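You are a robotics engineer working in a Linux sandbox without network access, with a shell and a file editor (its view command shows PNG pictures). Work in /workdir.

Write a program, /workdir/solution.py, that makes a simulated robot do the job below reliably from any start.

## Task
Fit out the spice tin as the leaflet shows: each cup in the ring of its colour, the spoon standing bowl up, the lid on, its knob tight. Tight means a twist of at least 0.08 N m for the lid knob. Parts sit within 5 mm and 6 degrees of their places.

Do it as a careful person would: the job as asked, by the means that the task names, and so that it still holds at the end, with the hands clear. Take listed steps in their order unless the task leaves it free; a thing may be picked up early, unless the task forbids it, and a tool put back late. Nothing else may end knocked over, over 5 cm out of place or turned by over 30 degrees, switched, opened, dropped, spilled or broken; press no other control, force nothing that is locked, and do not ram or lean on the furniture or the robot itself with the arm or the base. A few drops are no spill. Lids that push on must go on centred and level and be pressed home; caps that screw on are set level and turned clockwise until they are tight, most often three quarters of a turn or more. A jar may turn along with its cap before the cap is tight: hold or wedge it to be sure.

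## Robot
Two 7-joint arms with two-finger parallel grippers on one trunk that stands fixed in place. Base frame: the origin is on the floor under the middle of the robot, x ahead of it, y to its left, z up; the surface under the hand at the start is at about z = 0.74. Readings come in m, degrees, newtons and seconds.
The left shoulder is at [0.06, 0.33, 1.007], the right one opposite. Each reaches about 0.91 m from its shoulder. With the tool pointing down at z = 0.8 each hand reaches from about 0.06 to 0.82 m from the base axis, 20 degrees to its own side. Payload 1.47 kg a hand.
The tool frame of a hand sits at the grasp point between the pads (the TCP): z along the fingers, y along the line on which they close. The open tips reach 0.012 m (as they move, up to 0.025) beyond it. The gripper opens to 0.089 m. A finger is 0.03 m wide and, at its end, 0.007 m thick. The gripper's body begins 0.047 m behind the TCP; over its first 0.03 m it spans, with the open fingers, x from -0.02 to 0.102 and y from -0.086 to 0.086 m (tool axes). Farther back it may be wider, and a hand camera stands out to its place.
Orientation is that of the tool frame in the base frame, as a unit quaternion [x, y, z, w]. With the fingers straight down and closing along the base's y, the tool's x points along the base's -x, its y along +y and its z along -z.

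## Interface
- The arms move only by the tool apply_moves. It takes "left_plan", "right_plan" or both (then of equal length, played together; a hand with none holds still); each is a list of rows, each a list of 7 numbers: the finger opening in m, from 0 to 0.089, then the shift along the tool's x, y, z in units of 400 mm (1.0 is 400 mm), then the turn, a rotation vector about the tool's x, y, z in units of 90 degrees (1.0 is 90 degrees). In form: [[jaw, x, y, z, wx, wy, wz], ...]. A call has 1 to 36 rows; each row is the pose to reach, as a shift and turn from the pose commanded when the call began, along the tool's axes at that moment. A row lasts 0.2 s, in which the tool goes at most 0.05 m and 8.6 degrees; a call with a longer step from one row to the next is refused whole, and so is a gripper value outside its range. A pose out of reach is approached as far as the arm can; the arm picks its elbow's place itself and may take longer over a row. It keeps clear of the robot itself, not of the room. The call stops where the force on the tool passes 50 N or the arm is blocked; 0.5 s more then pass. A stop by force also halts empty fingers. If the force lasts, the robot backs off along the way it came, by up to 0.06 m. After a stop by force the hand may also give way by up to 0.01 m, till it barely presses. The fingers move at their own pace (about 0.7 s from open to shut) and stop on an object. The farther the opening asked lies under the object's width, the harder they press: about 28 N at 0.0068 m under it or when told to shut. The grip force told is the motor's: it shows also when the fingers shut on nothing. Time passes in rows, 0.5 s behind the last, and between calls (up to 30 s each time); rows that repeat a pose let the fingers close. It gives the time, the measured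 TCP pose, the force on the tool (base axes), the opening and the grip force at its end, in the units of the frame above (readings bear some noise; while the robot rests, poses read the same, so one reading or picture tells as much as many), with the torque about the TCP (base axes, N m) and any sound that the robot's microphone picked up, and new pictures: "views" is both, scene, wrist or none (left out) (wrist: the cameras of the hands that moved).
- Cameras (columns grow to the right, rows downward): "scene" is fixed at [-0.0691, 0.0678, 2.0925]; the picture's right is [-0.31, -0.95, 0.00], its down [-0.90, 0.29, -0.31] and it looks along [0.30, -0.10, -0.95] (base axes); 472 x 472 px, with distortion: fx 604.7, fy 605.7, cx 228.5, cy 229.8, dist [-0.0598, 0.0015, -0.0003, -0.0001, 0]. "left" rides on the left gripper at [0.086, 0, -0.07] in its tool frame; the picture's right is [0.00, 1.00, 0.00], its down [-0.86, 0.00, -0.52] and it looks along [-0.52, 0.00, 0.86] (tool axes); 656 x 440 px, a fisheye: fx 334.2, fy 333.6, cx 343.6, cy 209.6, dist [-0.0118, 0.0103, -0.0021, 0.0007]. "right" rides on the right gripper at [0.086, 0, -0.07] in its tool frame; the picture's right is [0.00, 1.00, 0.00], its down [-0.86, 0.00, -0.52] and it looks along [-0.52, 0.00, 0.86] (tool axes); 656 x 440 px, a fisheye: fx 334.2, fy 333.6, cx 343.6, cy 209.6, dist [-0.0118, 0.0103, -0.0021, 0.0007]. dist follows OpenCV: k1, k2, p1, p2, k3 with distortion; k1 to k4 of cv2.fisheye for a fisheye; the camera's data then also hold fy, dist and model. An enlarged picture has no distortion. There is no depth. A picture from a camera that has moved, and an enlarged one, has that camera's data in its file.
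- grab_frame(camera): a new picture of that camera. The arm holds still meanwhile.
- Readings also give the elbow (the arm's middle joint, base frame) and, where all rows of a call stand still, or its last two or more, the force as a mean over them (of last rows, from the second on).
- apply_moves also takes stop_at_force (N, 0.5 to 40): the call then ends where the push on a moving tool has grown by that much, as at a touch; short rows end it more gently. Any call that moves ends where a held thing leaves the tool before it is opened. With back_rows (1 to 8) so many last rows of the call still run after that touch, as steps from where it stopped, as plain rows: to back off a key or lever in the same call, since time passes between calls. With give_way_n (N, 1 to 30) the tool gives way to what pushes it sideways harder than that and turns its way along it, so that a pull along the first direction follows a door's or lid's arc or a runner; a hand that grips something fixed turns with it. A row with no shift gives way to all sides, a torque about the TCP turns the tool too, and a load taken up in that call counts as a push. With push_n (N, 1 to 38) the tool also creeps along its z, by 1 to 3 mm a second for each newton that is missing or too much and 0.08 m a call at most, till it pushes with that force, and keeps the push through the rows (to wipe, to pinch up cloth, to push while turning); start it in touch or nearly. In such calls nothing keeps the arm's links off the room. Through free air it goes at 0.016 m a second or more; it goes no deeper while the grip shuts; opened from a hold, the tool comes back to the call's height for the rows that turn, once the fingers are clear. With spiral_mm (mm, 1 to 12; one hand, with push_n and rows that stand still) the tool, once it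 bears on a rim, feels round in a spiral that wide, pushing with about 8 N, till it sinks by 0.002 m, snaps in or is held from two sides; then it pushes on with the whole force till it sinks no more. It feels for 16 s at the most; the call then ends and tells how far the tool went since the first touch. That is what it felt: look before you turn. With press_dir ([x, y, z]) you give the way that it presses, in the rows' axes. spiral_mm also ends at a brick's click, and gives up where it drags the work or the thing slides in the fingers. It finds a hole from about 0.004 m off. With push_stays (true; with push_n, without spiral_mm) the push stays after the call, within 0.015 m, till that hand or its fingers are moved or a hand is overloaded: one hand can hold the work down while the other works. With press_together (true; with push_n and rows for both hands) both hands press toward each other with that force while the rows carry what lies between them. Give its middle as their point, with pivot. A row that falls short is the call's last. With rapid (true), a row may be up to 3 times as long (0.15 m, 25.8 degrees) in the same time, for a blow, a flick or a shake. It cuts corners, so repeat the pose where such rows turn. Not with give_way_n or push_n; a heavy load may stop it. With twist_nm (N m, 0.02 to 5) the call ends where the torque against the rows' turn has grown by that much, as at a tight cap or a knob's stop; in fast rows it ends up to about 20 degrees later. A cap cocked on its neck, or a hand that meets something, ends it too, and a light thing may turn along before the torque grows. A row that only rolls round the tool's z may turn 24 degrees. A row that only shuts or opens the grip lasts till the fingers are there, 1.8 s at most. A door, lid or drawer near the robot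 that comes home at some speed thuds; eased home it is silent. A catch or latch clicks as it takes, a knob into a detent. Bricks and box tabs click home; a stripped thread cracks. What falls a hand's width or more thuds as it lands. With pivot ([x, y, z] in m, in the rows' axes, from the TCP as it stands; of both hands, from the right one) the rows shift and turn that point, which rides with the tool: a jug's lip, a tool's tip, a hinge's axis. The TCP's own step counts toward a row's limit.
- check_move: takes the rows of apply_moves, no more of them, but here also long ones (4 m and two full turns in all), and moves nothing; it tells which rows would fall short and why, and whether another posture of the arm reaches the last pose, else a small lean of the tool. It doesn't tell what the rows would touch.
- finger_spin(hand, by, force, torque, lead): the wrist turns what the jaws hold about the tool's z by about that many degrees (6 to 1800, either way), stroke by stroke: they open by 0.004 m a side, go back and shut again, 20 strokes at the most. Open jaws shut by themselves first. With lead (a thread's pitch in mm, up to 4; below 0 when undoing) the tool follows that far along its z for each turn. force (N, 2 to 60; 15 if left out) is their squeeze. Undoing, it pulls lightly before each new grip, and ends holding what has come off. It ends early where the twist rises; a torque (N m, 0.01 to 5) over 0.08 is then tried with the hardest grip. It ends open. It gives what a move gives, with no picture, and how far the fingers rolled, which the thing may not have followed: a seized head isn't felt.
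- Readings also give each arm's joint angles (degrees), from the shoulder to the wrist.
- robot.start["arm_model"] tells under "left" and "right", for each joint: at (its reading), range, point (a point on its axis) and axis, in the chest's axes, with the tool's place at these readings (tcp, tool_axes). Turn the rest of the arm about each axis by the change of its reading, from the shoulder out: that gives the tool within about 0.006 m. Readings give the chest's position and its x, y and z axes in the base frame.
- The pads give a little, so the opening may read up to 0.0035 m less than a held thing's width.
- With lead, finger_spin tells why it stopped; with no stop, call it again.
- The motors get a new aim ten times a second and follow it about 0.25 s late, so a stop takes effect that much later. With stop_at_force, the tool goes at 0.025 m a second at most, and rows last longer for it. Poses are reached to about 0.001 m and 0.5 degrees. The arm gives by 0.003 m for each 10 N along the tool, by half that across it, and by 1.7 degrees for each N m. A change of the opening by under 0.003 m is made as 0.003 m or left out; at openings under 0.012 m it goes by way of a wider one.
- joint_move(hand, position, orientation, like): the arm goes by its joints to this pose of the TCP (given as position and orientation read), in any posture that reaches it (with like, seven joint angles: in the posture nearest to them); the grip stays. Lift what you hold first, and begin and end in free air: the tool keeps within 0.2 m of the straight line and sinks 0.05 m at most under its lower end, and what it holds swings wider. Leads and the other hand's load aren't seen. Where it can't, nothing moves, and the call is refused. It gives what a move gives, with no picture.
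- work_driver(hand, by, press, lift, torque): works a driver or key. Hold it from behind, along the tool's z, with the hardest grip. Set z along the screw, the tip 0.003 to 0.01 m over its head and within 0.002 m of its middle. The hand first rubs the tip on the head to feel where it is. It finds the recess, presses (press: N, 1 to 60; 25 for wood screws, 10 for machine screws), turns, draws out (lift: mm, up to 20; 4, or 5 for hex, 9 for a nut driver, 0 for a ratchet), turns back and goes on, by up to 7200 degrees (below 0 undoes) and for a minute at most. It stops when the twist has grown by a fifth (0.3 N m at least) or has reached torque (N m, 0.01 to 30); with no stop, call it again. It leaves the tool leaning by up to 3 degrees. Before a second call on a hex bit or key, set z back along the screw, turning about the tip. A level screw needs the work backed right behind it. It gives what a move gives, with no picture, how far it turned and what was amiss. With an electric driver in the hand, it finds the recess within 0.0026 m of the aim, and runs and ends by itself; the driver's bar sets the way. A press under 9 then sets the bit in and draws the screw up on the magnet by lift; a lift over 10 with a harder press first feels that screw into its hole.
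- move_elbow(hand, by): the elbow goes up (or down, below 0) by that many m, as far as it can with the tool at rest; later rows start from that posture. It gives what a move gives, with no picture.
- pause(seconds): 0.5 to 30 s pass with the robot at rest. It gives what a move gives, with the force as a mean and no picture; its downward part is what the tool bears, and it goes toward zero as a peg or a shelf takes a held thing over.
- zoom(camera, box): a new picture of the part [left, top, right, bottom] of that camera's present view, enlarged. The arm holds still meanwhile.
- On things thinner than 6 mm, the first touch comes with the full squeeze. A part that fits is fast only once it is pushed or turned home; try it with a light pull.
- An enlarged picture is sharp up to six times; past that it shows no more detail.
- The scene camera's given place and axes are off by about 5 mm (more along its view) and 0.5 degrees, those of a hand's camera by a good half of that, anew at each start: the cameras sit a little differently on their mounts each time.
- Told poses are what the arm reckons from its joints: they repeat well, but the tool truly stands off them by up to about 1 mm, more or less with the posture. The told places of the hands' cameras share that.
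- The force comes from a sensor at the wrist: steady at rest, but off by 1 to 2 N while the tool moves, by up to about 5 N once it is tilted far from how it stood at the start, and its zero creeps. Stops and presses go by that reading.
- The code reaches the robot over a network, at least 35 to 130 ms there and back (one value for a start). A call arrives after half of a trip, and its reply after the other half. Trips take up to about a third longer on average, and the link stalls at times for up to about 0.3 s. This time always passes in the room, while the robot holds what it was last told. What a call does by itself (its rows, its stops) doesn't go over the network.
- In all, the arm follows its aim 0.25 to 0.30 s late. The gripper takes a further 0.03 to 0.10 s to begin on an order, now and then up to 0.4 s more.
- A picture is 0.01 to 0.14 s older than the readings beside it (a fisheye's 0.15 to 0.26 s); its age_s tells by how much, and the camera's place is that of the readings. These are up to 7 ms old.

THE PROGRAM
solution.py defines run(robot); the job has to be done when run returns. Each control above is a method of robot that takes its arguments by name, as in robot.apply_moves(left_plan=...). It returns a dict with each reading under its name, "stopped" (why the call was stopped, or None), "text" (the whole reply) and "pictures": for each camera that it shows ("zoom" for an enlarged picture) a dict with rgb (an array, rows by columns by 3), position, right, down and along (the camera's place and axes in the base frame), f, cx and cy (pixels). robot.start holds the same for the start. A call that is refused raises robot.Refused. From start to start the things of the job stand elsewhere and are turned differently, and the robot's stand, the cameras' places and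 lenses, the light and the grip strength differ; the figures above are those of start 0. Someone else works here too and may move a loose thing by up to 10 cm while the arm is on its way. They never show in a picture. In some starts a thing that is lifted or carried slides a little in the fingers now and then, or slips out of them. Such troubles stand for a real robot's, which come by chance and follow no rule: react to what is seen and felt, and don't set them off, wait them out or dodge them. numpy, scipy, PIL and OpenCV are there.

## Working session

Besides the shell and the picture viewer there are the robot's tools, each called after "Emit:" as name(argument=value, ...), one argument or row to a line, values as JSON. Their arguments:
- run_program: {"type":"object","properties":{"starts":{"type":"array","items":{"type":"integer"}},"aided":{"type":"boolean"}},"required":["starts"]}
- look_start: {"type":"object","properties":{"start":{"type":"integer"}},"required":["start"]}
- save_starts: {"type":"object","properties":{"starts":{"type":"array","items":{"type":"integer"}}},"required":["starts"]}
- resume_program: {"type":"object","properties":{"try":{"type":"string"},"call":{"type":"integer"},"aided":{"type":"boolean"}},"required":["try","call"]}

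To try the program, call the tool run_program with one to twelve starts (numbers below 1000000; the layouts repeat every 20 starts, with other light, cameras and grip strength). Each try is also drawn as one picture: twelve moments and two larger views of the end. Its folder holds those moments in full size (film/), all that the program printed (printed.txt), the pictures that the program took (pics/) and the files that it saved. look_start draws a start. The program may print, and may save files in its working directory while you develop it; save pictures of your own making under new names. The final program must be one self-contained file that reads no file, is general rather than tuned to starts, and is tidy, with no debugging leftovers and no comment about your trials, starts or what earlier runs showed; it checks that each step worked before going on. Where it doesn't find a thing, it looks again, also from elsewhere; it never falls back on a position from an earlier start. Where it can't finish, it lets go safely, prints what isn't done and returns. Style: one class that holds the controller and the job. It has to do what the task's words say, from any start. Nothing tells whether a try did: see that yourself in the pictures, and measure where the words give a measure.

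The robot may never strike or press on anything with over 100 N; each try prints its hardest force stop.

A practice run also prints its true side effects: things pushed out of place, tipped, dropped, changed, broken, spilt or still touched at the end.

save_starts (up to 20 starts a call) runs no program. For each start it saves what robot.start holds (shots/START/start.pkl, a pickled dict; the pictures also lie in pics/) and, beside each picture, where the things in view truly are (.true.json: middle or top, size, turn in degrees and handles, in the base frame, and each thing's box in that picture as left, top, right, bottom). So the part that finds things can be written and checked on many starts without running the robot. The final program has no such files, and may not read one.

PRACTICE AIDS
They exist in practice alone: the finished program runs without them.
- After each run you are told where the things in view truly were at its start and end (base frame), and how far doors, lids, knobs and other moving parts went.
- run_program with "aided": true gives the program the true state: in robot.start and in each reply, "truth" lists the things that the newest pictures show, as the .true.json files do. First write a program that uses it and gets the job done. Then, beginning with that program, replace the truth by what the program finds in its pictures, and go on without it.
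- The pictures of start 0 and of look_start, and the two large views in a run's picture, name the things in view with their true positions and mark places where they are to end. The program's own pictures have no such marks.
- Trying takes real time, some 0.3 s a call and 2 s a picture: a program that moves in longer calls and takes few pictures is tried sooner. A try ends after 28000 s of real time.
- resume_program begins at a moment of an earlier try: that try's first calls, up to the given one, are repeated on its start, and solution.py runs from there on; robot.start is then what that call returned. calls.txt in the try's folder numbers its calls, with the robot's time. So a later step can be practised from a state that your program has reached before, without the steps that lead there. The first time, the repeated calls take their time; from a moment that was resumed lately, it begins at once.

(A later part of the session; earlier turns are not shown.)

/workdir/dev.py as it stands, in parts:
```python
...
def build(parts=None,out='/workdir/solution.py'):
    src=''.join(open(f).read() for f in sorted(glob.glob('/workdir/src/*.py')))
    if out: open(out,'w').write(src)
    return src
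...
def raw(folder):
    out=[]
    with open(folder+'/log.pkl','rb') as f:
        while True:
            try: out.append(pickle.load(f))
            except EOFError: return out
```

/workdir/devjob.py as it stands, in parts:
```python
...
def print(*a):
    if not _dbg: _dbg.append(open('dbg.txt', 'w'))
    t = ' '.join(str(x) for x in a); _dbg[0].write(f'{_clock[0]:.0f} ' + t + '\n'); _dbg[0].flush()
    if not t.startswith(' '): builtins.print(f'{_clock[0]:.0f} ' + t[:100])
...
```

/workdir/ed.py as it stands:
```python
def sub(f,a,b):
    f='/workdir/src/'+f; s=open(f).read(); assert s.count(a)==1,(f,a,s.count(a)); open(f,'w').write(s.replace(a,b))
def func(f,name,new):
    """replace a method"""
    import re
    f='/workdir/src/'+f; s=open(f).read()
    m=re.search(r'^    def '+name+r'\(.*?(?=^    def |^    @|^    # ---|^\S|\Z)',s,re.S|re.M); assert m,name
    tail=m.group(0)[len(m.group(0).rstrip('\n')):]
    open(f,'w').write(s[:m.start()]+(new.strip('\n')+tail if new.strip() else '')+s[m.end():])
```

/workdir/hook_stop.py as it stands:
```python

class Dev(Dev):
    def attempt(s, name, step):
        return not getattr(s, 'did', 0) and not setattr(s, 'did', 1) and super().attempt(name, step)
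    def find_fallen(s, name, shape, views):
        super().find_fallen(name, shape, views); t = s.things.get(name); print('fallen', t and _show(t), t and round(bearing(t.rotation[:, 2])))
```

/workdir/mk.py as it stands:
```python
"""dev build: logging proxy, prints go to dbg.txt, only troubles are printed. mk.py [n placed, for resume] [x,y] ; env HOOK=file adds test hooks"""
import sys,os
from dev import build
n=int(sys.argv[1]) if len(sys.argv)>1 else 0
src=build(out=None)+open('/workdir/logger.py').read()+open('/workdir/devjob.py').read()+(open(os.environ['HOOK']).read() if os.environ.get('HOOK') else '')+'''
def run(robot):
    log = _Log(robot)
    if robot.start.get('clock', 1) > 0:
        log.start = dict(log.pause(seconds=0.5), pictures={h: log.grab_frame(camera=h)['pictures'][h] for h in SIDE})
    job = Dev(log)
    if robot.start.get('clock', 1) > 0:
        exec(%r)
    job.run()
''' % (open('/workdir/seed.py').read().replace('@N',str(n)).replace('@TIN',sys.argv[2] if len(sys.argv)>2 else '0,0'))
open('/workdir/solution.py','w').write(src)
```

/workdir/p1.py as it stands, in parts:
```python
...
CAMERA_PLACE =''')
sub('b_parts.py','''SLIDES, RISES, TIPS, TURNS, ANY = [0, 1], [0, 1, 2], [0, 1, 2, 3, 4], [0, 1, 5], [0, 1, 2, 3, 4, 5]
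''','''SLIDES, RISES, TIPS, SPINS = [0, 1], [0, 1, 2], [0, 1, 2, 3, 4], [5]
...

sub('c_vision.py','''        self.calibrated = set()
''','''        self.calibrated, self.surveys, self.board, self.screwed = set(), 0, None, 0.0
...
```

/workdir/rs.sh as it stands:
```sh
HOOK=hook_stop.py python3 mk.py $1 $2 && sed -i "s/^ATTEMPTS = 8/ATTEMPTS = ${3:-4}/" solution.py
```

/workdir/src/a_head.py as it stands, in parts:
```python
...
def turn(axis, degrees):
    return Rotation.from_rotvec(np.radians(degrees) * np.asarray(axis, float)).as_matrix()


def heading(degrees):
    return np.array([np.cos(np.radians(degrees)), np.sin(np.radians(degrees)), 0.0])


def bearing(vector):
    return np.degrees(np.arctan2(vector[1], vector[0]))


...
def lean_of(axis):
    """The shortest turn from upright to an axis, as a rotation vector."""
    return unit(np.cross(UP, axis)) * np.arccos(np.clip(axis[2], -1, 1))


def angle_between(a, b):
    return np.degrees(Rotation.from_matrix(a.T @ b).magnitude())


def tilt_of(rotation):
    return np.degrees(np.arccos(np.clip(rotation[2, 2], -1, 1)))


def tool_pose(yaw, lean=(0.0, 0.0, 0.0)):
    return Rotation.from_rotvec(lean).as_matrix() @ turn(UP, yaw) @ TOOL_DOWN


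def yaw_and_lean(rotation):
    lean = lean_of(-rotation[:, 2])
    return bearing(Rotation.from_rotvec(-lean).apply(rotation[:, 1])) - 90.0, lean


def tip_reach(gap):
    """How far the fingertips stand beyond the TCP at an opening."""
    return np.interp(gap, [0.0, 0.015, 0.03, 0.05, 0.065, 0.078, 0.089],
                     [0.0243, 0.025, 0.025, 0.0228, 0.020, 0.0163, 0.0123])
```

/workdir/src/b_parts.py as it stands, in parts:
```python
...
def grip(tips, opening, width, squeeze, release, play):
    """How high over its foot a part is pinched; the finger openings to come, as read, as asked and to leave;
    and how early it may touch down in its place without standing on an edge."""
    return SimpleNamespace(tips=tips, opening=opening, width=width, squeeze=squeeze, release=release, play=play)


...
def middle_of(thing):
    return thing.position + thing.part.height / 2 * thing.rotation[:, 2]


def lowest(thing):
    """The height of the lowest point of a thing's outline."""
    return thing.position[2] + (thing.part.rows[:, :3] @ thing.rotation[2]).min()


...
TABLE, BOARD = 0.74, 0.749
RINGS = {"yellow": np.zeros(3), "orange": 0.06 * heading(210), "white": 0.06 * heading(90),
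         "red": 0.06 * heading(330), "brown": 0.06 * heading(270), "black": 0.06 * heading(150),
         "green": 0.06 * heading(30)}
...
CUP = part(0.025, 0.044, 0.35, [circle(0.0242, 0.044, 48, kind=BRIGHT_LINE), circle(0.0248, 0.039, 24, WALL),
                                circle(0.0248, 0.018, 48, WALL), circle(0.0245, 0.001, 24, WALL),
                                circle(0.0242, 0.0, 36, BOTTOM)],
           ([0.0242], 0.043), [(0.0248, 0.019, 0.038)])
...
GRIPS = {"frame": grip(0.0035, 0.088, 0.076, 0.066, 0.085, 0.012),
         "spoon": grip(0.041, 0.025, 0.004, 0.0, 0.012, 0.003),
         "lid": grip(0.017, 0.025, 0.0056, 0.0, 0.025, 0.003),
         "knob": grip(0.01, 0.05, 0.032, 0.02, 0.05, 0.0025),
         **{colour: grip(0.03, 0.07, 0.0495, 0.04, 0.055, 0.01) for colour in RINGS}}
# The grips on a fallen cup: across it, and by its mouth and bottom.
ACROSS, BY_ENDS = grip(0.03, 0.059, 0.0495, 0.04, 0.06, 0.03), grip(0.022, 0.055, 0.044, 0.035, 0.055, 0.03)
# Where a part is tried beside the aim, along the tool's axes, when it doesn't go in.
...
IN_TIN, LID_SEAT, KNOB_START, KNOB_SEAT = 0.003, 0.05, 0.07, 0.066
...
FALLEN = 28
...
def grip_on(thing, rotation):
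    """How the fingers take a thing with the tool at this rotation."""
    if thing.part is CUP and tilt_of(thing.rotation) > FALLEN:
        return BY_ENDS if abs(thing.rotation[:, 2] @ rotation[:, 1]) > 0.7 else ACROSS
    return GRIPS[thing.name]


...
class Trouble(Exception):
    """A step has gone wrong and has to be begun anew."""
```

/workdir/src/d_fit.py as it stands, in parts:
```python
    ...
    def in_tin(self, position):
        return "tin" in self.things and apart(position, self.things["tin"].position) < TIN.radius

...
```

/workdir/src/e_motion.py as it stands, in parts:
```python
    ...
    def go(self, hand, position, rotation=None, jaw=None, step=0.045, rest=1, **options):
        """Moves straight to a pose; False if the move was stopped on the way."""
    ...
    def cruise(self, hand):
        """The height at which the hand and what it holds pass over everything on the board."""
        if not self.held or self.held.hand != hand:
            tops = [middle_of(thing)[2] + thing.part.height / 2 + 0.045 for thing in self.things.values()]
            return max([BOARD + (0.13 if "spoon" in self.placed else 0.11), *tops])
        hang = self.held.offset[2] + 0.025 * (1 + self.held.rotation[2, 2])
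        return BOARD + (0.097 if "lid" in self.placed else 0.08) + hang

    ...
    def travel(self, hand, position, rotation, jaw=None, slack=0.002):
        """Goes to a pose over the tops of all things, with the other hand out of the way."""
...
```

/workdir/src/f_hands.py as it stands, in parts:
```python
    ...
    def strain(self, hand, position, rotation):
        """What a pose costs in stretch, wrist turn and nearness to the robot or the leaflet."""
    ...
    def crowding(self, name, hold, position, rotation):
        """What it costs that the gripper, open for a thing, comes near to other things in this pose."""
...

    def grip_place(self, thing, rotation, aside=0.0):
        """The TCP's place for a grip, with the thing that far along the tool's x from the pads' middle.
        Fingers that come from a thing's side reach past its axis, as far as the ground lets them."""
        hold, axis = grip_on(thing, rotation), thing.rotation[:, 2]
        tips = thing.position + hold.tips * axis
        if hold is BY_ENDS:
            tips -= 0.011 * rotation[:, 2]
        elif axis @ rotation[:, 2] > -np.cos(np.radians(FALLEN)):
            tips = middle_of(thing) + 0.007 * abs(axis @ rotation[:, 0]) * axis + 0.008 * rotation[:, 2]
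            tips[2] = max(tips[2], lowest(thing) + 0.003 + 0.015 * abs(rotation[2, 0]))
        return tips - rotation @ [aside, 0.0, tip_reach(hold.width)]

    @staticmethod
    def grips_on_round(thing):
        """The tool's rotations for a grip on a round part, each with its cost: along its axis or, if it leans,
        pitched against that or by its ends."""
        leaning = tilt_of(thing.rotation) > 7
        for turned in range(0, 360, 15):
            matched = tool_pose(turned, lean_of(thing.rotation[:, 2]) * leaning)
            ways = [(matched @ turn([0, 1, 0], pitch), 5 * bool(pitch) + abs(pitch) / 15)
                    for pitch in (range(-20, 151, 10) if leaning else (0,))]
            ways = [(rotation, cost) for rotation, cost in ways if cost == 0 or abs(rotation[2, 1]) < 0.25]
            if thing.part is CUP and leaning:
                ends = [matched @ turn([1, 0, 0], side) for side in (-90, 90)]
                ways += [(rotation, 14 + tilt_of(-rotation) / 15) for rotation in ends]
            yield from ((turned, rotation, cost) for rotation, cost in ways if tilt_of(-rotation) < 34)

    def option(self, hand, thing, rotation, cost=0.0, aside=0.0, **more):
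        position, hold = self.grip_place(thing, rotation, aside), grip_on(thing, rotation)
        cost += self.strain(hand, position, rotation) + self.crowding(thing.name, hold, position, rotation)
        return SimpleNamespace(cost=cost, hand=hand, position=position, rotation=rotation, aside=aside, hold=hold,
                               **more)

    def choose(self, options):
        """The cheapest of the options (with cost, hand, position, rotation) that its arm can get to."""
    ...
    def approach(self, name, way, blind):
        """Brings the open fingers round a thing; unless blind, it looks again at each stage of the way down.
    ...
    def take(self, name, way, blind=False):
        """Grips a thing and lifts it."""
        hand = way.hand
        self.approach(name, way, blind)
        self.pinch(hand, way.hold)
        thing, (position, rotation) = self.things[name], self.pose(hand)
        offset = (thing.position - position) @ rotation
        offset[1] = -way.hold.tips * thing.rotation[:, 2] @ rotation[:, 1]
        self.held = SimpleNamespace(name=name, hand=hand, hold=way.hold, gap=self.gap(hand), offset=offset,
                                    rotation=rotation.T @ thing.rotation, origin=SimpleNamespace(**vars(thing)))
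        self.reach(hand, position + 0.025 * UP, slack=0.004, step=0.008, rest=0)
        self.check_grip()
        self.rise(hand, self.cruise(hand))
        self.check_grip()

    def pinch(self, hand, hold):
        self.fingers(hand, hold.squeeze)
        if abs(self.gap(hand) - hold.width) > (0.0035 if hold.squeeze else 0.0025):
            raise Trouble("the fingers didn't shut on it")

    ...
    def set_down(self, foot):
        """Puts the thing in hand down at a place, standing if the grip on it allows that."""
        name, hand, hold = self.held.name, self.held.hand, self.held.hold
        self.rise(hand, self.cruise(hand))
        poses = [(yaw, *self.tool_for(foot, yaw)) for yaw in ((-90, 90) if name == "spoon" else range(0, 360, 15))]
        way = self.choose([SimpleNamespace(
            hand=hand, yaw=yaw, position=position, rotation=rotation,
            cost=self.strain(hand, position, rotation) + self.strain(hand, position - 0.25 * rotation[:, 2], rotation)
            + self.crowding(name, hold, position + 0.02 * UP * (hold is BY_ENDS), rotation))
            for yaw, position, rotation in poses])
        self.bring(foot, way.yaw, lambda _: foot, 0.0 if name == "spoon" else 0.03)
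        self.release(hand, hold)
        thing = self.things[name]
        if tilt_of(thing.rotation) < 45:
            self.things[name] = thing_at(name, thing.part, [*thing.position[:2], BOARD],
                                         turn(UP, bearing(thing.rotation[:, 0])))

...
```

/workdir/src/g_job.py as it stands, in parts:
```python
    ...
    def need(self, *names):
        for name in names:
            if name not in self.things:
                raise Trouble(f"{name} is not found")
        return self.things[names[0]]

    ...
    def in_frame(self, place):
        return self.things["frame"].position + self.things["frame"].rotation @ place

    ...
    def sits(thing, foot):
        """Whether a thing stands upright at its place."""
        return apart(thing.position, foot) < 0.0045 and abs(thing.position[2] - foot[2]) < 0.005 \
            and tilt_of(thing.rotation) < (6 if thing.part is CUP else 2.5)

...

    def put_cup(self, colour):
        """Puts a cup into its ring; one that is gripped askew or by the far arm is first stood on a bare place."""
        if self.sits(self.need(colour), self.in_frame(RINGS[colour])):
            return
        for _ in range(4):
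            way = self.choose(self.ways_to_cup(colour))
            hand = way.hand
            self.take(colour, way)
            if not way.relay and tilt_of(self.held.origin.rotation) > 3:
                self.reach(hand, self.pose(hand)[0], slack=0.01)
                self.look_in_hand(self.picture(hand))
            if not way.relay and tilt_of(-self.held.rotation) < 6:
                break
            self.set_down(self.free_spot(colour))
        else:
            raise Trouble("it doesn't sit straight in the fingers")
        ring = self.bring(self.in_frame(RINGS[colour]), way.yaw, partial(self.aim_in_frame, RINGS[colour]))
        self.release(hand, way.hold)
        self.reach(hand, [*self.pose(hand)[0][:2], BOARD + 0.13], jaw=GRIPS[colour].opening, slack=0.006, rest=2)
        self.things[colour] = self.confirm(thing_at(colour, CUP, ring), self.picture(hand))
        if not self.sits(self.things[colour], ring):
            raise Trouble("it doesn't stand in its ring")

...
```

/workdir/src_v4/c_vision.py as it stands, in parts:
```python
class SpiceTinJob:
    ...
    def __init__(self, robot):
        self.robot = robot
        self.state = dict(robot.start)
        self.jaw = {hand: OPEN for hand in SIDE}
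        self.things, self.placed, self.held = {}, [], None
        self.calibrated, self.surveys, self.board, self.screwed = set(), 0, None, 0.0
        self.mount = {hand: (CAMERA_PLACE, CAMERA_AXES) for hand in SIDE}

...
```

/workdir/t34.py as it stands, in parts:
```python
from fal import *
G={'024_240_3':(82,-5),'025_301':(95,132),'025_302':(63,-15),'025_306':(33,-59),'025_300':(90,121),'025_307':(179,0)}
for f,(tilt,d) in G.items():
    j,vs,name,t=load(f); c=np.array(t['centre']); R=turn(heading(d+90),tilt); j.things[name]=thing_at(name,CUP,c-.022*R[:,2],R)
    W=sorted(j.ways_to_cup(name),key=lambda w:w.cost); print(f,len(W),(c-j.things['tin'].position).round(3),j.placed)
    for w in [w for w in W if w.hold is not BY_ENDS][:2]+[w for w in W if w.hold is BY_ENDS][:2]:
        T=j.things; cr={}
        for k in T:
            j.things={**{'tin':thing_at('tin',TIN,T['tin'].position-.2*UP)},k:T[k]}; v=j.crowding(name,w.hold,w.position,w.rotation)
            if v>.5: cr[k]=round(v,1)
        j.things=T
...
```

```bash
cd /workdir && cat > t39.py <<'E'
from dev import *
exec(build(out=None))
for r,a,b in zip(sys.argv[1::3],sys.argv[2::3],sys.argv[3::3]):
    print(r,[l.strip() for l in open(f'runs/{r}/dbg.txt') if ' way' in l])
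    for name,kw,o in raw('runs/'+r):
        if name=='apply_moves' and isinstance(o,dict) and float(a)<=o['clock']<=float(b):
            h='left' if 'left_plan' in kw else 'right'; R=Rotation.from_quat(o[h+'_orientation']).as_matrix(); y,l=yaw_and_lean(R)
            print('  ',round(o['clock']),h,np.round(o[h+'_position'],3).tolist(),round(y),'lean',round(tilt_of(-R)),round(bearing(-R[:,2])),'STOP' if o.get('stopped') else '',o[h+'_finger_gap'],o[h+'_ft_force'])
E
python3 t39.py 033_start301 350 360 034_start302 280 290 035_start306 305 323 035_start306 465 475
```

```text
033_start301 ['321    way right 29.1 -47 True', '427    way right 29.8 -47 True', '532    way right 28.5 -48 True']
   350 right [0.516, -0.128, 0.892] -141 lean 8 121  0.0589 [-0.1, 0.5, -0.2]
   354 right [0.489, -0.108, 0.859] -47 lean 14 124  0.0589 [0.0, 0.3, -0.2]
   356 right [0.491, -0.11, 0.847] -47 lean 14 122  0.0589 [0.4, 0.2, -0.3]
   358 right [0.493, -0.113, 0.832] -47 lean 14 122 STOP 0.0592 [-0.2, 0.0, 1.5]
   358 right [0.492, -0.114, 0.859] -47 lean 14 124  0.0589 [0.1, 0.3, -0.3]
034_start302 ['263    way right 31.6 -192 True', '349    way right 31.5 -192 True', '439    way right 31.2 -192 True']
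   285 right [0.582, -0.214, 0.859] -192 lean 15 12  0.0588 [0.0, 0.1, 0.3]
   286 right [0.576, -0.215, 0.838] -192 lean 14 14  0.0588 [-0.1, 0.3, 0.8]
   288 right [0.575, -0.215, 0.832] -192 lean 15 14 STOP 0.0588 [-0.6, 0.7, 1.5]
   289 right [0.574, -0.214, 0.858] -192 lean 14 14  0.0588 [-0.1, 0.5, 0.2]
035_start306 ['301    way right 17.3 -105 False', '358    way right 20.9 -105 False', '443    way right 21.3 -105 False']
   316 right [0.427, -0.088, 0.859] -105 lean 31 -59  0.0589 [0.5, 0.1, 0.5]
   318 right [0.419, -0.074, 0.832] -105 lean 31 -60  0.0589 [0.4, 0.2, 0.5]
   319 right [0.416, -0.069, 0.822] -105 lean 31 -59 STOP 0.0589 [-0.3, 0.3, 1.4]
   322 right [0.412, -0.068, 0.826] -105 lean 32 -57  0.0437 [-10.5, -2.7, 14.3]
035_start306 ['301    way right 17.3 -105 False', '358    way right 20.9 -105 False', '443    way right 21.3 -105 False']
   466 right [0.435, -0.071, 0.877] -141 lean 24 -60  0.0589 [0.6, -0.1, 0.6]
   469 right [0.429, -0.088, 0.859] -105 lean 32 -59  0.0589 [0.5, 0.1, 0.4]
   471 right [0.42, -0.074, 0.831] -105 lean 32 -60  0.0589 [0.7, 0.3, 0.6]
   473 right [0.418, -0.069, 0.822] -105 lean 31 -60 STOP 0.0593 [-0.5, -0.9, 1.3]
   474 right [0.414, -0.068, 0.826] -105 lean 32 -58  0.0433 [-10.3, -3.6, 13.8]
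```

```bash
cd /workdir && python3 - <<'E'
from ed import *
func('f_hands.py','grip_place','''
    def grip_place(self, thing, rotation, aside=0.0):
        """The TCP's place for a grip, with the thing that far along the tool's x from the pads' middle.
        Fingers that come from a thing's side reach past its axis, as far as the ground and the tin let them."""
        hold, axis = grip_on(thing, rotation), thing.rotation[:, 2]
        tips = thing.position + hold.tips * axis
        if hold is BY_ENDS:
            tips -= 0.011 * rotation[:, 2]
        elif axis @ rotation[:, 2] > -np.cos(np.radians(FALLEN)):
            depth = -0.002 if self.in_tin(thing.position) else 0.008
            tips = middle_of(thing) + 0.007 * abs(axis @ rotation[:, 0]) * axis + depth * rotation[:, 2]
            tips[2] = max(tips[2], lowest(thing) + 0.003 + 0.015 * abs(rotation[2, 0]))
        return tips - rotation @ [aside, 0.0, tip_reach(hold.width)]
''')
sub('b_parts.py','grip(0.03, 0.059, 0.0495','grip(0.03, 0.056, 0.0495')
E
python3 t34.py | sed 's/np.float64//g' | head -20
```

```text
024_240_3 44 [-0.05  0.03  0.04] ['frame', 'yellow', 'orange', 'white', 'red', 'brown']
     0.0495 left 14.9 crowd {'tin': (3.7), 'yellow': (1.4), 'orange': (2.3), 'white': (3.9)} yaw -186 lean 13 123 [0.409, -0.024, 0.81]
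     0.0495 right 15.3 crowd {'tin': (3.7), 'yellow': (1.4), 'orange': (2.3), 'white': (3.9)} yaw -186 lean 13 123 [0.409, -0.024, 0.81]
     0.044 left 35.6 crowd {'tin': (20.1), 'yellow': (4.8)} yaw 86 lean 21 -116 [0.399, -0.039, 0.817]
     0.044 right 35.6 crowd {'tin': (20.1), 'yellow': (4.8)} yaw -94 lean 21 -116 [0.399, -0.039, 0.817]
025_301 44 [-0.05  0.03  0.04] ['frame', 'yellow', 'orange', 'white']
     0.0495 right 22.2 crowd {'tin': (8.7), 'orange': (1.1), 'white': (8.7)} yaw -46 lean 13 -114 [0.497, -0.128, 0.809]
     0.0495 right 24.2 crowd {'tin': (4.1), 'orange': (1.7), 'white': (10.0)} yaw -45 lean 19 -85 [0.5, -0.131, 0.808]
     0.044 right 40.4 crowd {'tin': (23.5), 'yellow': (7.0)} yaw -139 lean 19 57 [0.51, -0.119, 0.818]
     0.044 right 41.8 crowd {'tin': (25.8), 'yellow': (1.6), 'orange': (1.1)} yaw -138 lean 6 101 [0.503, -0.125, 0.819]
025_302 50 [ 0.   -0.06  0.03] ['frame', 'yellow', 'orange', 'white', 'red']
     0.0495 right 29.4 crowd {'tin': (18.8), 'yellow': (14.6), 'red': (15.2)} yaw -195 lean 17 165 [0.558, -0.218, 0.81]
     0.0495 right 29.9 crowd {'tin': (20.0), 'yellow': (13.9), 'red': (16.9)} yaw -195 lean 7 165 [0.562, -0.219, 0.811]
     0.044 right 50.0 crowd {'tin': (23.7), 'frame': (0.7), 'orange': (33.9)} yaw -109 lean 31 134 [0.547, -0.205, 0.813]
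     0.044 right 50.8 crowd {'tin': (21.2), 'orange': (35.0)} yaw -105 lean 27 165 [0.544, -0.214, 0.814]
025_306 96 [-0.05 -0.03  0.03] ['frame', 'yellow']
     0.0495 right 21.7 crowd {'tin': (21.5), 'frame': (1.8), 'yellow': (2.1)} yaw -90 lean 33 -59 [0.414, -0.062, 0.806]
     0.0495 left 23.1 crowd {'tin': (21.5), 'frame': (1.8), 'yellow': (2.1)} yaw -90 lean 33 -59 [0.414, -0.062, 0.806]
025_300 48 [-0.1  -0.07  0.03] ['frame']
     0.0495 right 48.5 crowd {'tin': (39.1), 'frame': (10.6)} yaw -59 lean 30 123 [0.347, -0.118, 0.787]
```

```bash
cd /workdir && python3 - <<'E'
from ed import *
sub('b_parts.py','''    if thing.part is CUP and tilt_of(thing.rotation) > FALLEN:
        return BY_ENDS if abs(thing.rotation[:, 2] @ rotation[:, 1]) > 0.7 else ACROSS
    return GRIPS[thing.name]
''','''    endwise = abs(thing.rotation[:, 2] @ rotation[:, 1])
    if thing.part is not CUP or tilt_of(thing.rotation) < FALLEN or 0.2 < endwise < 0.8:
        return GRIPS[thing.name]
    return BY_ENDS if endwise > 0.5 else ACROSS
''')
func('f_hands.py','grips_on_round','''
    def grips_on_round(thing):
        """The tool's rotations for a grip on a round part, each with its cost: along its axis or, if it leans,
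        pitched against that, by its ends, or straight down so that the fingers right it."""
        tilt = tilt_of(thing.rotation)
        for turned in range(0, 360, 15):
            matched = tool_pose(turned, lean_of(thing.rotation[:, 2]) * (tilt > 7))
            ways = [(matched, 0)]
            if tilt > 7:
                pitched = [(matched @ turn([0, 1, 0], pitch), 5 + abs(pitch) / 15) for pitch in range(-20, 151, 10)]
                ways += [(rotation, cost) for rotation, cost in pitched if abs(rotation[2, 1]) < 0.25]
            if thing.part is CUP and tilt > 45:
                ends = [matched @ turn([1, 0, 0], side) for side in (-90, 90)]
                ways += [(rotation, 14 + tilt_of(-rotation) / 15) for rotation in ends]
            elif FALLEN < tilt < 45:
                ways.append((tool_pose(turned), 8))
            yield from ((turned, rotation, cost) for rotation, cost in ways if tilt_of(-rotation) < 34)
''')
sub('f_hands.py','''        cost += self.strain(hand, position, rotation) + self.crowding(thing.name, hold, position, rotation)
''','''        cost += self.strain(hand, position, rotation) + self.crowding(thing.name, hold, position, rotation)
        cost += 10 * sum(np.linalg.norm(position - place) < 0.02 and angle_between(rotation, turned) < 12
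                         for place, turned in self.blocked)
''')
sub('f_hands.py','''        self.approach(name, way, blind)
        self.pinch(hand, way.hold)
''','''        try:
            self.approach(name, way, blind)
            self.pinch(hand, way.hold)
        except Trouble:
            if tilt_of(self.things[name].rotation) > FALLEN:
                self.blocked.append((way.position, way.rotation))
            raise
''')
sub('f_hands.py','''        """Grips a thing and lifts it."""''','''        """Grips a thing and lifts it. A grip that fails on a fallen thing is noted, so that another is tried."""''')
sub('c_vision.py','self.things, self.placed, self.held = {}, [], None','self.things, self.placed, self.blocked, self.held = {}, [], [], None')
E
python3 t34.py | sed 's/np.float64//g' | sed -n 16,19p; sh rs.sh 4 0.556,-0.16 3
```

```text
025_306 156 [-0.05 -0.03  0.03] ['frame', 'yellow']
     0.0495 left 9.4 crowd {'tin': (1.4)} yaw -150 lean 0 -180 [0.406, -0.042, 0.808]
     0.0495 right 9.4 crowd {'tin': (1.4)} yaw -150 lean 0 -180 [0.406, -0.042, 0.808]
025_300 48 [-0.1  -0.07  0.03] ['frame']
```

Emit:
resume_program(
  try="025_start301",
  call=139,
  aided=true,
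)

```text
start 301: the program ran to its end; ended at 476 s after 104 calls; force stops 0; side effects: none; picture: runs/036_start301/film.png
truly, at the start (base frame, m): cup frame middle [0.556, 0.08, 0.757], turned -90.0 degrees; turmeric cup middle [0.341, -0.323, 0.769], turned 20.0 degrees; chilli cup middle [0.357, -0.069, 0.771], turned -161.0 degrees; cardamom cup middle [0.364, -0.414, 0.771], turned -7.0 degrees; salt cup middle [0.357, 0.168, 0.771], turned -87.0 degrees; peppercorn cup middle [0.394, -0.16, 0.771], turned -90.0 degrees; masala cup middle [0.387, 0.01, 0.771], turned -166.0 degrees; clove cup middle [0.394, -0.248, 0.771], turned -90.0 degrees; spice spoon middle [0.461, -0.285, 0.777], turned -90.0 degrees; spice tin lid middle [0.556, -0.405, 0.763], turned -90.0 degrees; lid knob middle [0.461, -0.032, 0.763], turned -90.0 degrees; spice board middle [0.506, -0.16, 0.751], turned -90.0 degrees; spice tin middle [0.556, -0.16, 0.78], turned -90.0 degrees
truly, at the end (base frame, m): cup frame middle [0.556, -0.159, 0.76], turned -90.0 degrees; turmeric cup middle [0.556, -0.159, 0.774], turned 15.0 degrees; chilli cup middle [0.608, -0.19, 0.774], turned 50.0 degrees; cardamom cup middle [0.364, -0.414, 0.771], turned -7.0 degrees; salt cup middle [0.556, -0.099, 0.774], turned -83.0 degrees; peppercorn cup middle [0.394, -0.16, 0.771], turned -90.0 degrees; masala cup middle [0.504, -0.188, 0.774], turned -165.0 degrees; clove cup middle [0.394, -0.248, 0.771], turned -90.0 degrees; spice spoon middle [0.461, -0.285, 0.777], turned -90.0 degrees; spice tin lid middle [0.556, -0.405, 0.763], turned -90.0 degrees; lid knob middle [0.461, -0.032, 0.763], turned -90.0 degrees
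318 fallen red [ 0.5183 -0.144   0.7866] tilt 93.8 s 0.35/2.43 132
354 set down red [0.54  0.005 0.749]
370 early touch red 0.0152
393 Step 'red': the fingers didn't shut on it.
476 Not done: brown, black, green, spoon, lid, knob
```

```bash
cd /workdir && sh rs.sh 2 0.456,-0.01 3
```

```text
(no output)
```

Emit:
resume_program(
  try="025_start306",
  call=144,
  aided=true,
)

```text
start 306: the program ran to its end; ended at 370 s after 57 calls; force stops 0; side effects: none; picture: runs/037_start306/film.png
truly, at the start (base frame, m): cup frame middle [0.456, 0.23, 0.757], turned -90.0 degrees; turmeric cup middle [0.294, -0.186, 0.771], turned -90.0 degrees; chilli cup middle [0.294, 0.078, 0.771], turned -90.0 degrees; cardamom cup middle [0.314, -0.298, 0.771], turned 88.0 degrees; salt cup middle [0.306, 0.241, 0.771], turned 77.0 degrees; peppercorn cup middle [0.282, -0.019, 0.771], turned -123.0 degrees; masala cup middle [0.294, 0.166, 0.771], turned -90.0 degrees; clove cup middle [0.294, -0.098, 0.771], turned -90.0 degrees; spice spoon middle [0.361, -0.135, 0.777], turned -90.0 degrees; spice tin lid middle [0.456, -0.255, 0.763], turned -90.0 degrees; lid knob middle [0.286, 0.311, 0.763], turned -18.0 degrees; yellow napkin middle [0.576, 0.515, 0.756], its own corners [[0.616, 0.55, 0.741], [0.66, 0.447, 0.75], [0.582, 0.386, 0.741], [0.443, 0.623, 0.741]], 34% lying open; spice tin middle [0.456, -0.01, 0.78], turned -90.0 degrees; spice board middle [0.406, -0.01, 0.751], turned -90.0 degrees; spice tin leaflet middle [0.719, -0.056, 0.873], turned -89.0 degrees
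truly, at the end (base frame, m): chilli cup middle [0.294, 0.078, 0.771], turned -90.0 degrees; cardamom cup middle [0.314, -0.298, 0.771], turned 88.0 degrees; salt cup middle [0.306, 0.241, 0.771], turned 77.0 degrees; spice tin lid middle [0.456, -0.255, 0.763], turned -90.0 degrees; lid knob middle [0.286, 0.311, 0.763], turned -18.0 degrees; yellow napkin middle [0.576, 0.515, 0.756], its own corners [[0.616, 0.55, 0.741], [0.66, 0.447, 0.75], [0.582, 0.386, 0.741], [0.443, 0.623, 0.741]], 34% lying open
321 Step 'orange': the fingers didn't shut on it.
370 Not done: white, red, brown, black, green, spoon, lid, knob
```

View /workdir/runs/037_start306/film.png

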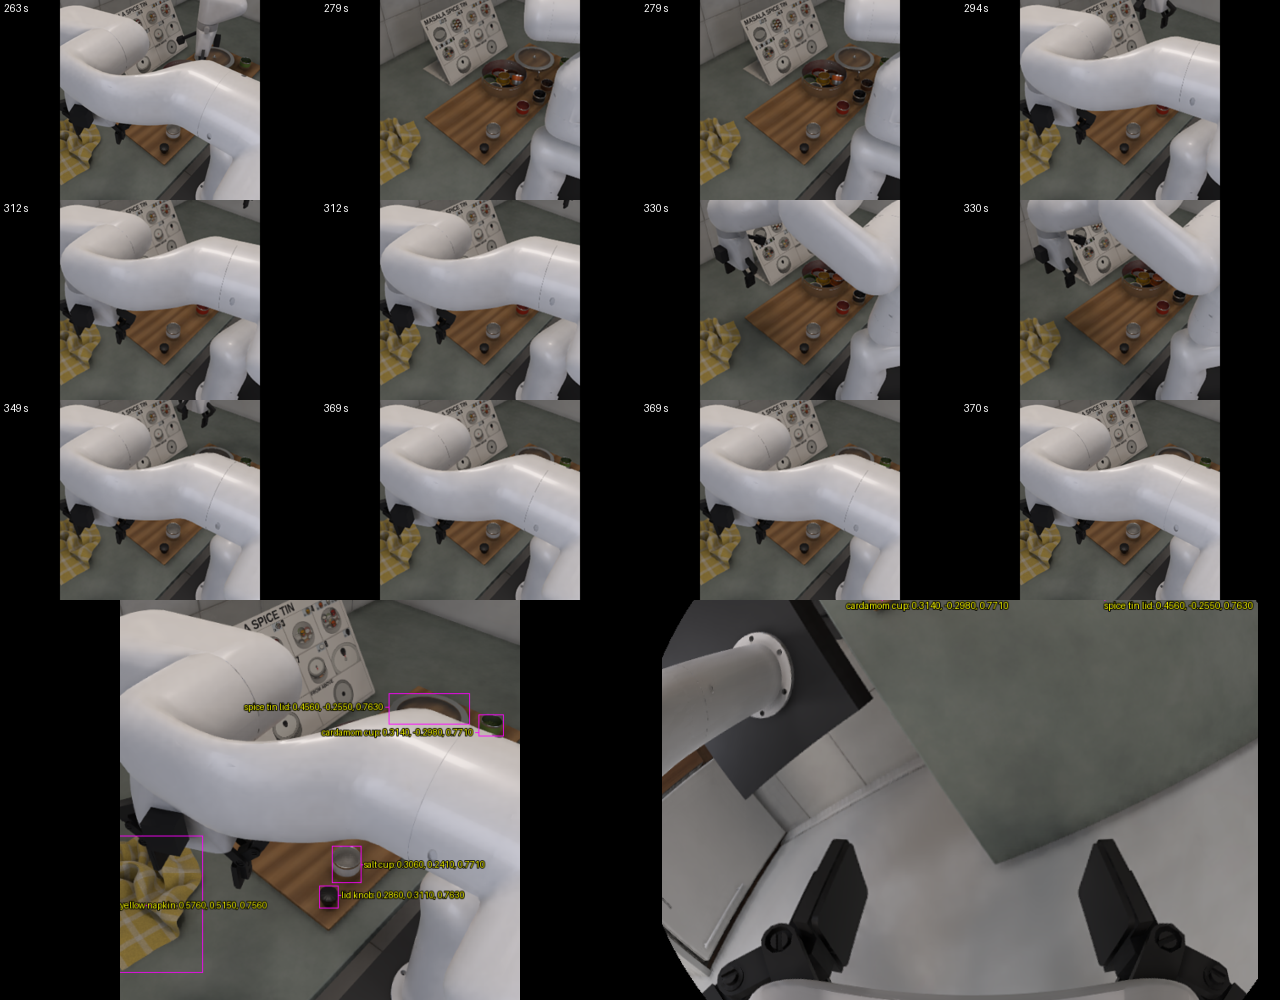

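```bash
cd /workdir && cut -c1-330 runs/037_start306/dbg.txt; python3 t39.py 037_start306 305 375 | grep -v "1.04\]"; echo; python3 t39.py 036_start301 362 394;  grep -v survey runs/036_start301/dbg.txt | cut -c1-150
```

```text
301    fit frame [ 0.456  -0.0106  0.752 ] tilt 0.0 s 0.56/4.23
301    survey tin [ 0.4556 -0.0106  0.749 ] tilt 0.0 s 0.62/4.50; frame [ 0.456  -0.0106  0.752 ] tilt 0.0 s -1.00/-1.00; yellow [ 0.456  -0.0106  0.752 ] tilt 0.0 s -1.00/-1.00; lid [ 0.4558 -0.2555  0.7484] tilt 0.3 s 0.90/4.65; red [0.2925 0.0784 0.7487] tilt 1.2 s 0.83/1.98; black [ 0.2802 -0.0198  0.7483] tilt 1.4 s 0.81/2.
301    way right 9.4 -150 True
321 Step 'orange': the fingers didn't shut on it.
356    fit frame [ 0.4571 -0.0112  0.752 ] tilt 0.0 s 0.62/2.78
356    survey tin [ 0.4554 -0.0104  0.749 ] tilt 0.0 s 0.64/3.19; frame [ 0.4571 -0.0112  0.752 ] tilt 0.0 s -1.00/-1.00; yellow [ 0.4571 -0.0112  0.752 ] tilt 0.0 s -1.00/-1.00; holder [ 0.3607 -0.1355  0.749 ] tilt 0.0 s 0.48/2.54; lid [ 0.4561 -0.2547  0.7497] tilt 0.2 s 0.87/3.83; green [ 0.3137 -0.2986  0.7499] tilt 1.3 s 0
370 Not done: white, red, brown, black, green, spoon, lid, knob
037_start306 ['301    way right 9.4 -150 True']
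   315 right [0.404, -0.042, 0.859] -150 lean 0 -75  0.0695 [0.3, 0.2, 0.6]
   317 right [0.405, -0.043, 0.839] -150 lean 0 -75  0.0695 [0.1, 0.1, 0.3]
   319 right [0.405, -0.043, 0.807] -150 lean 0 123  0.0695 [0.5, 0.0, 0.6]
   321 right [0.406, -0.042, 0.81] -150 lean 0 119  0.0559 [0.0, -0.9, 5.6]
   323 right [0.406, -0.042, 0.81] -150 lean 0 105  0.0635 [0.0, 0.7, 0.7]
   324 right [0.405, -0.043, 0.856] -150 lean 0 105  0.0635 [-0.1, 0.6, 0.2]
   330 left [0.5, 0.369, 1.0] 90 lean 0 108  0.0889 [0.4, -0.1, -0.1]
   333 left [0.5, 0.11, 0.999] 90 lean 0 -90  0.0889 [0.5, 0.1, -0.2]
   336 left [0.37, 0.01, 1.0] 90 lean 0 -45  0.0889 [0.3, 0.2, -0.3]
   338 left [0.369, 0.2, 1.0] -270 lean 0 -90  0.0889 [0.5, 0.2, 0.0]
   341 left [0.37, 0.37, 0.999] 90 lean 0 108  0.0889 [1.2, -0.5, 0.3]
   343 left [0.299, 0.52, 1.041] -242 lean 0 176  0.0889 [0.4, -0.2, -0.1]
   346 right [0.5, -0.37, 1.001] -90 lean 0 -180  0.0889 [0.3, 0.1, 0.5]
   349 right [0.5, -0.11, 1.0] -90 lean 0 -180  0.0889 [0.0, 0.1, 0.4]
   351 right [0.37, -0.01, 1.0] -90 lean 0 180  0.0889 [0.6, 0.4, 0.7]
   354 right [0.37, -0.2, 0.999] -90 lean 0 180  0.0889 [0.4, 0.2, 0.3]
   356 right [0.37, -0.37, 1.0] -90 lean 0 45  0.0889 [0.3, -0.1, 0.5]

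036_start301 ['318    way right 21.6 -45 True', '354    way right 1.6 -195', '382    way right 9.9 -207 True', '433    way right 1.9 -210 False']
   363 right [0.528, 0.008, 0.888] -195 lean 65 165  0.0467 [0.1, 0.5, -2.1]
   364 right [0.529, 0.007, 0.888] -195 lean 65 166  0.0467 [0.2, 0.5, -1.9]
   369 right [0.529, 0.008, 0.8] -195 lean 65 166 STOP 0.0467 [-0.2, 0.7, -0.8]
   370 right [0.529, 0.008, 0.8] -195 lean 65 166 STOP 0.0467 [-0.2, 0.8, -1.8]
   371 right [0.529, 0.008, 0.8] -195 lean 65 166  0.06 [-0.1, 0.8, -1.2]
   373 right [0.529, 0.008, 0.825] -195 lean 65 166  0.06 [-0.1, 0.5, -1.3]
   374 right [0.529, 0.008, 0.859] -195 lean 65 166  0.06 [0.2, 0.6, -1.4]
   379 right [0.299, -0.521, 1.037] -119 lean 0 -104  0.0888 [0.3, 0.6, -0.1]
   387 right [0.583, 0.005, 0.857] -207 lean 18 14  0.056 [0.1, 0.8, 0.5]
   389 right [0.573, 0.004, 0.827] -207 lean 18 11  0.056 [0.3, 0.6, 0.4]
   392 right [0.562, 0.002, 0.796] -207 lean 18 13  0.056 [0.3, 0.5, 0.5]
   393 right [0.563, 0.002, 0.796] -207 lean 18 13  0.0403 [0.7, -0.1, 1.9]
291    fit frame [ 0.5557 -0.1582  0.752 ] tilt 0.0 s 0.52/2.71
318 fallen red [ 0.5183 -0.144   0.7866] tilt 93.8 s 0.35/2.43 132
318    way right 21.6 -45 True
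354 set down red [0.54  0.005 0.749]
354    way right 1.6 -195 
363    hand [-0.3 -0.  -0.1] red [0.5394 0.0048 0.8524] tilt 45.6 s 0.67/0.44
370    lower red 0.0152 [-0.2, 0.8, -1.8]
370 early touch red 0.0152
382    way right 9.9 -207 True
393 Step 'red': the fingers didn't shut on it.
433    fit frame [ 0.555  -0.1582  0.752 ] tilt 0.0 s 0.68/2.01
433    way right 1.9 -210 False
448    fit red [0.5293 0.0132 0.749 ] tilt 0.0 s 0.76/0.49
451    fit red [0.5292 0.0131 0.749 ] tilt 0.0 s 0.76/0.51
453    fit red [0.5293 0.0131 0.749 ] tilt 0.0 s 0.72/0.51
461    hand [-1.2  0.4  0.7] red [ 0.6045 -0.1883  0.8286] tilt 1.5 s 0.66/0.36
461    fit frame [ 0.5551 -0.1583  0.752 ] tilt 0.0 s 0.77/0.20
466    lower red -0.0003 [0.2, 0.3, -0.4]
470    fit red [ 0.6079 -0.19    0.752 ] tilt 0.0 s 0.73/0.38
476 Not done: brown, black, green, spoon, lid, knob
```

```bash
cd /workdir && python3 - <<'E'
from dev import *
L=raw('runs/037_start306'); t=[x for n,k,o in L if isinstance(o,dict) for x in o.get('truth',[]) if 'masala' in x['name']]; print(t[-1]['centre'],t[-1]['tilt'])
from ed import *
sub('f_hands.py','if tilt_of(thing.rotation) < 45:\n            self.things','if tilt_of(thing.rotation) < 50:\n            self.things')
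E
sh rs.sh 1 0.606,-0.11 4
```

```text
[0.406, -0.043, 0.774] 0
```

Emit:
resume_program(
  try="025_start307",
  call=58,
  aided=true,
)

```text
start 307: the program ran to its end; ended at 310 s after 90 calls; force stops 0; side effects: none; picture: runs/038_start307/film.png
truly, at the start (base frame, m): cup frame middle [0.578, 0.157, 0.757], turned 87.0 degrees; turmeric cup middle [0.414, -0.329, 0.771], turned 122.0 degrees; chilli cup middle [0.444, -0.022, 0.771], turned -90.0 degrees; cardamom cup middle [0.439, -0.443, 0.771], turned 105.0 degrees; salt cup middle [0.417, 0.191, 0.771], turned 140.0 degrees; peppercorn cup middle [0.409, -0.112, 0.771], turned 162.0 degrees; masala cup middle [0.425, 0.071, 0.771], turned -11.0 degrees; clove cup middle [0.406, -0.208, 0.771], turned -149.0 degrees; spice spoon middle [0.511, -0.235, 0.777], turned -90.0 degrees; spice tin lid middle [0.606, -0.355, 0.763], turned -90.0 degrees; lid knob middle [0.511, 0.018, 0.763], turned -90.0 degrees; spice board middle [0.556, -0.11, 0.751], turned -90.0 degrees; spice tin middle [0.606, -0.11, 0.78], turned -90.0 degrees; yellow napkin middle [0.726, 0.415, 0.756], its own corners [[0.766, 0.45, 0.741], [0.81, 0.347, 0.75], [0.732, 0.286, 0.741], [0.593, 0.523, 0.741]], 34% lying open
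truly, at the end (base frame, m): cup frame middle [0.606, -0.109, 0.76], turned -90.0 degrees; turmeric cup middle [0.606, -0.109, 0.774], turned -152.0 degrees; chilli cup middle [0.444, -0.022, 0.771], turned -90.0 degrees; cardamom cup middle [0.439, -0.443, 0.771], turned 105.0 degrees; salt cup middle [0.417, 0.191, 0.771], turned 140.0 degrees; peppercorn cup middle [0.409, -0.112, 0.771], turned 162.0 degrees; masala cup middle [0.425, 0.071, 0.771], turned -11.0 degrees; clove cup middle [0.394, -0.208, 0.77], turned -146.0 degrees; spice spoon middle [0.514, -0.234, 0.777], turned -103.0 degrees; spice tin lid middle [0.606, -0.355, 0.763], turned -90.0 degrees; lid knob middle [0.511, 0.018, 0.763], turned -90.0 degrees
181 fallen yellow [ 0.4559 -0.211   0.7917] tilt 178.2 s 0.61/2.99 14
226 set down yellow [0.515 0.105 0.749]
239 early touch yellow 0.0181
255 set down yellow [0.515 0.105 0.749]
310 Not done: orange, white, red, brown, black, green, spoon, lid, knob
```

```bash
cd /workdir && sh rs.sh 4 0.506,-0.01 4
```

```text
(no output)
```

Emit:
resume_program(
  try="025_start308",
  call=114,
  aided=true,
)

```text
start 308: the program ran to its end; ended at 305 s after 54 calls; force stops 0; side effects: none; picture: runs/039_start308/film.png
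truly, at the start (base frame, m): cup frame middle [0.506, 0.23, 0.757], turned -90.0 degrees; turmeric cup middle [0.314, -0.19, 0.771], turned 178.0 degrees; chilli cup middle [0.344, 0.078, 0.771], turned -90.0 degrees; cardamom cup middle [0.365, -0.257, 0.771], turned -178.0 degrees; salt cup middle [0.357, 0.279, 0.771], turned 35.0 degrees; peppercorn cup middle [0.344, -0.01, 0.771], turned -90.0 degrees; masala cup middle [0.313, 0.157, 0.771], turned 107.0 degrees; clove cup middle [0.325, -0.109, 0.771], turned 126.0 degrees; spice spoon middle [0.411, -0.135, 0.777], turned -90.0 degrees; spice tin lid middle [0.506, -0.255, 0.763], turned -90.0 degrees; lid knob middle [0.411, 0.118, 0.763], turned -90.0 degrees; spice tin middle [0.506, -0.01, 0.78], turned -90.0 degrees; spice board middle [0.456, -0.01, 0.751], turned -90.0 degrees; yellow napkin middle [0.626, 0.515, 0.756], its own corners [[0.666, 0.55, 0.741], [0.71, 0.447, 0.75], [0.632, 0.386, 0.741], [0.493, 0.623, 0.741]], 34% lying open
truly, at the end (base frame, m): cup frame middle [0.506, -0.009, 0.76], turned -90.0 degrees; turmeric cup middle [0.505, -0.01, 0.774], turned 178.0 degrees; chilli cup middle [0.558, -0.039, 0.774], turned -53.0 degrees; cardamom cup middle [0.365, -0.257, 0.771], turned -178.0 degrees; salt cup middle [0.506, 0.051, 0.774], turned 36.0 degrees; peppercorn cup middle [0.344, -0.01, 0.771], turned -90.0 degrees; masala cup middle [0.454, -0.039, 0.774], turned 62.0 degrees; clove cup middle [0.325, -0.109, 0.771], turned 126.0 degrees; spice spoon middle [0.411, -0.135, 0.777], turned -90.0 degrees; spice tin lid middle [0.506, -0.255, 0.763], turned -90.0 degrees; lid knob middle [0.411, 0.118, 0.763], turned -90.0 degrees; yellow napkin middle [0.626, 0.515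, 0.756], its own corners [[0.666, 0.55, 0.741], [0.71, 0.447, 0.75], [0.632, 0.386, 0.741], [0.493, 0.623, 0.741]], 34% lying open
255 fallen red [ 0.5076 -0.0129  0.7962] tilt 7.1 s 0.64/3.57 114
305 Not done: brown, black, green, spoon, lid, knob
```

```bash
cd /workdir && sh rs.sh 5 0.556,-0.16 8
```

```text
(no output)
```

Emit:
resume_program(
  try="025_start302",
  call=127,
  aided=true,
)

```text
start 302: the program ran to its end; ended at 952 s after 288 calls; force stops 0; side effects: none; picture: runs/040_start302/film.png
truly, at the start (base frame, m): cup frame middle [0.556, 0.08, 0.757], turned -90.0 degrees; turmeric cup middle [0.377, -0.354, 0.771], turned -4.0 degrees; chilli cup middle [0.394, -0.072, 0.771], turned -90.0 degrees; cardamom cup middle [0.36, -0.471, 0.771], turned 165.0 degrees; salt cup middle [0.424, 0.057, 0.771], turned 48.0 degrees; peppercorn cup middle [0.37, -0.162, 0.771], turned -113.0 degrees; masala cup middle [0.34, 0.014, 0.768], turned -89.0 degrees; clove cup middle [0.394, -0.248, 0.771], turned -90.0 degrees; spice spoon middle [0.461, -0.285, 0.777], turned -90.0 degrees; spice tin lid middle [0.556, -0.405, 0.763], turned -90.0 degrees; lid knob middle [0.461, -0.032, 0.763], turned -90.0 degrees; spice board middle [0.506, -0.16, 0.751], turned -90.0 degrees; spice tin middle [0.556, -0.16, 0.78], turned -90.0 degrees; yellow napkin middle [0.676, 0.365, 0.756], its own corners [[0.716, 0.4, 0.741], [0.76, 0.297, 0.75], [0.682, 0.236, 0.741], [0.543, 0.473, 0.741]], 34% lying open
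truly, at the end (base frame, m): cup frame middle [0.558, -0.16, 0.76], turned -91.0 degrees; turmeric cup middle [0.559, -0.16, 0.774], turned -4.0 degrees; chilli cup middle [0.609, -0.19, 0.774], turned -106.0 degrees; cardamom cup middle [0.36, -0.471, 0.771], turned 165.0 degrees; salt cup middle [0.558, -0.099, 0.774], turned 48.0 degrees; peppercorn cup middle [0.37, -0.162, 0.771], turned -113.0 degrees; masala cup middle [0.506, -0.189, 0.774], turned -89.0 degrees; clove cup middle [0.559, -0.22, 0.783], turned -103.0 degrees; spice spoon middle [0.461, -0.285, 0.777], turned -90.0 degrees; spice tin lid middle [0.556, -0.405, 0.763], turned -90.0 degrees; lid knob middle [0.461, -0.032, 0.763], turned -90.0 degrees
263 fallen brown [ 0.5393 -0.2146  0.7743] tilt 63.6 s 0.33/2.54 -8
290 Step 'brown': the fingers didn't shut on it.
354 fallen brown [ 0.5395 -0.2145  0.7717] tilt 62.6 s 0.35/1.93 -8
384 Step 'brown': the fingers didn't shut on it.
449 fallen brown [ 0.5397 -0.2148  0.7719] tilt 62.2 s 0.34/2.79 -8
476 Step 'brown': the fingers met something.
543 fallen brown [ 0.5393 -0.2159  0.7716] tilt 62.3 s 0.35/2.73 -6
571 Step 'brown': the fingers met something.
636 fallen brown [ 0.5396 -0.2149  0.7733] tilt 62.9 s 0.32/2.56 -7
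665 Step 'brown': the fingers didn't shut on it.
728 fallen brown [ 0.5416 -0.2158  0.7716] tilt 59.4 s 0.38/1.94 -6
755 Step 'brown': the fingers met something.
820 fallen brown [ 0.5399 -0.2148  0.772 ] tilt 62.2 s 0.36/2.82 -7
851 Step 'brown': the fingers didn't shut on it.
918 fallen None None
918 Step 'brown': brown is not found.
952 Not done: brown, black, green, spoon, lid, knob
```

```bash
cd /workdir && cp -r src src_v5 && python3 - <<'E'
from ed import *
sub('g_job.py','''    def put_cup(self, colour):
        """Puts a cup into its ring; one that is gripped askew or by the far arm is first stood on a bare place."""
        if self.sits(self.need(colour), self.in_frame(RINGS[colour])):
            return
''','''    def right_cup(self, cup):
        """Tips a cup that leans in a ring back upright, with the shut fingertips in its mouth."""
        lean = heading(bearing(cup.rotation[:, 2]))
        start, end = cup.position + CUP.height * cup.rotation[:, 2], middle_of(cup) - 0.012 * lean
        start[2] = end[2] = BOARD + IN_TIN + CUP.height + 0.004 + tip_reach(0.0)
        way = self.choose(SimpleNamespace(hand=hand, position=start, rotation=rotation,
                                          cost=self.strain(hand, start, rotation))
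                          for hand in SIDE for rotation in (tool_pose(bearing(lean) + side) for side in (-90, 90)))
        self.travel(way.hand, [*start[:2], self.cruise(way.hand)], way.rotation, 0.0)
        for place in (start, end):
            self.go(way.hand, place, step=0.004, stop_at_force=6)
        raise Trouble("it leant in a ring and has been tipped back")

    def put_cup(self, colour):
        """Puts a cup into its ring; one that is gripped askew or by the far arm is first stood on a bare place."""
        cup = self.need(colour)
        if self.sits(cup, self.in_frame(RINGS[colour])):
            return
        if self.in_tin(cup.position) and 15 < tilt_of(cup.rotation) < 75 and colour not in self.righted:
            self.righted.add(colour)
            self.right_cup(cup)
''')
sub('c_vision.py','self.calibrated, self.surveys, self.board, self.screwed = set(), 0, None, 0.0','self.calibrated, self.righted, self.surveys, self.board, self.screwed = set(), set(), 0, None, 0.0')
E
sh rs.sh 5 0.556,-0.16 3
```

```text
(no output)
```

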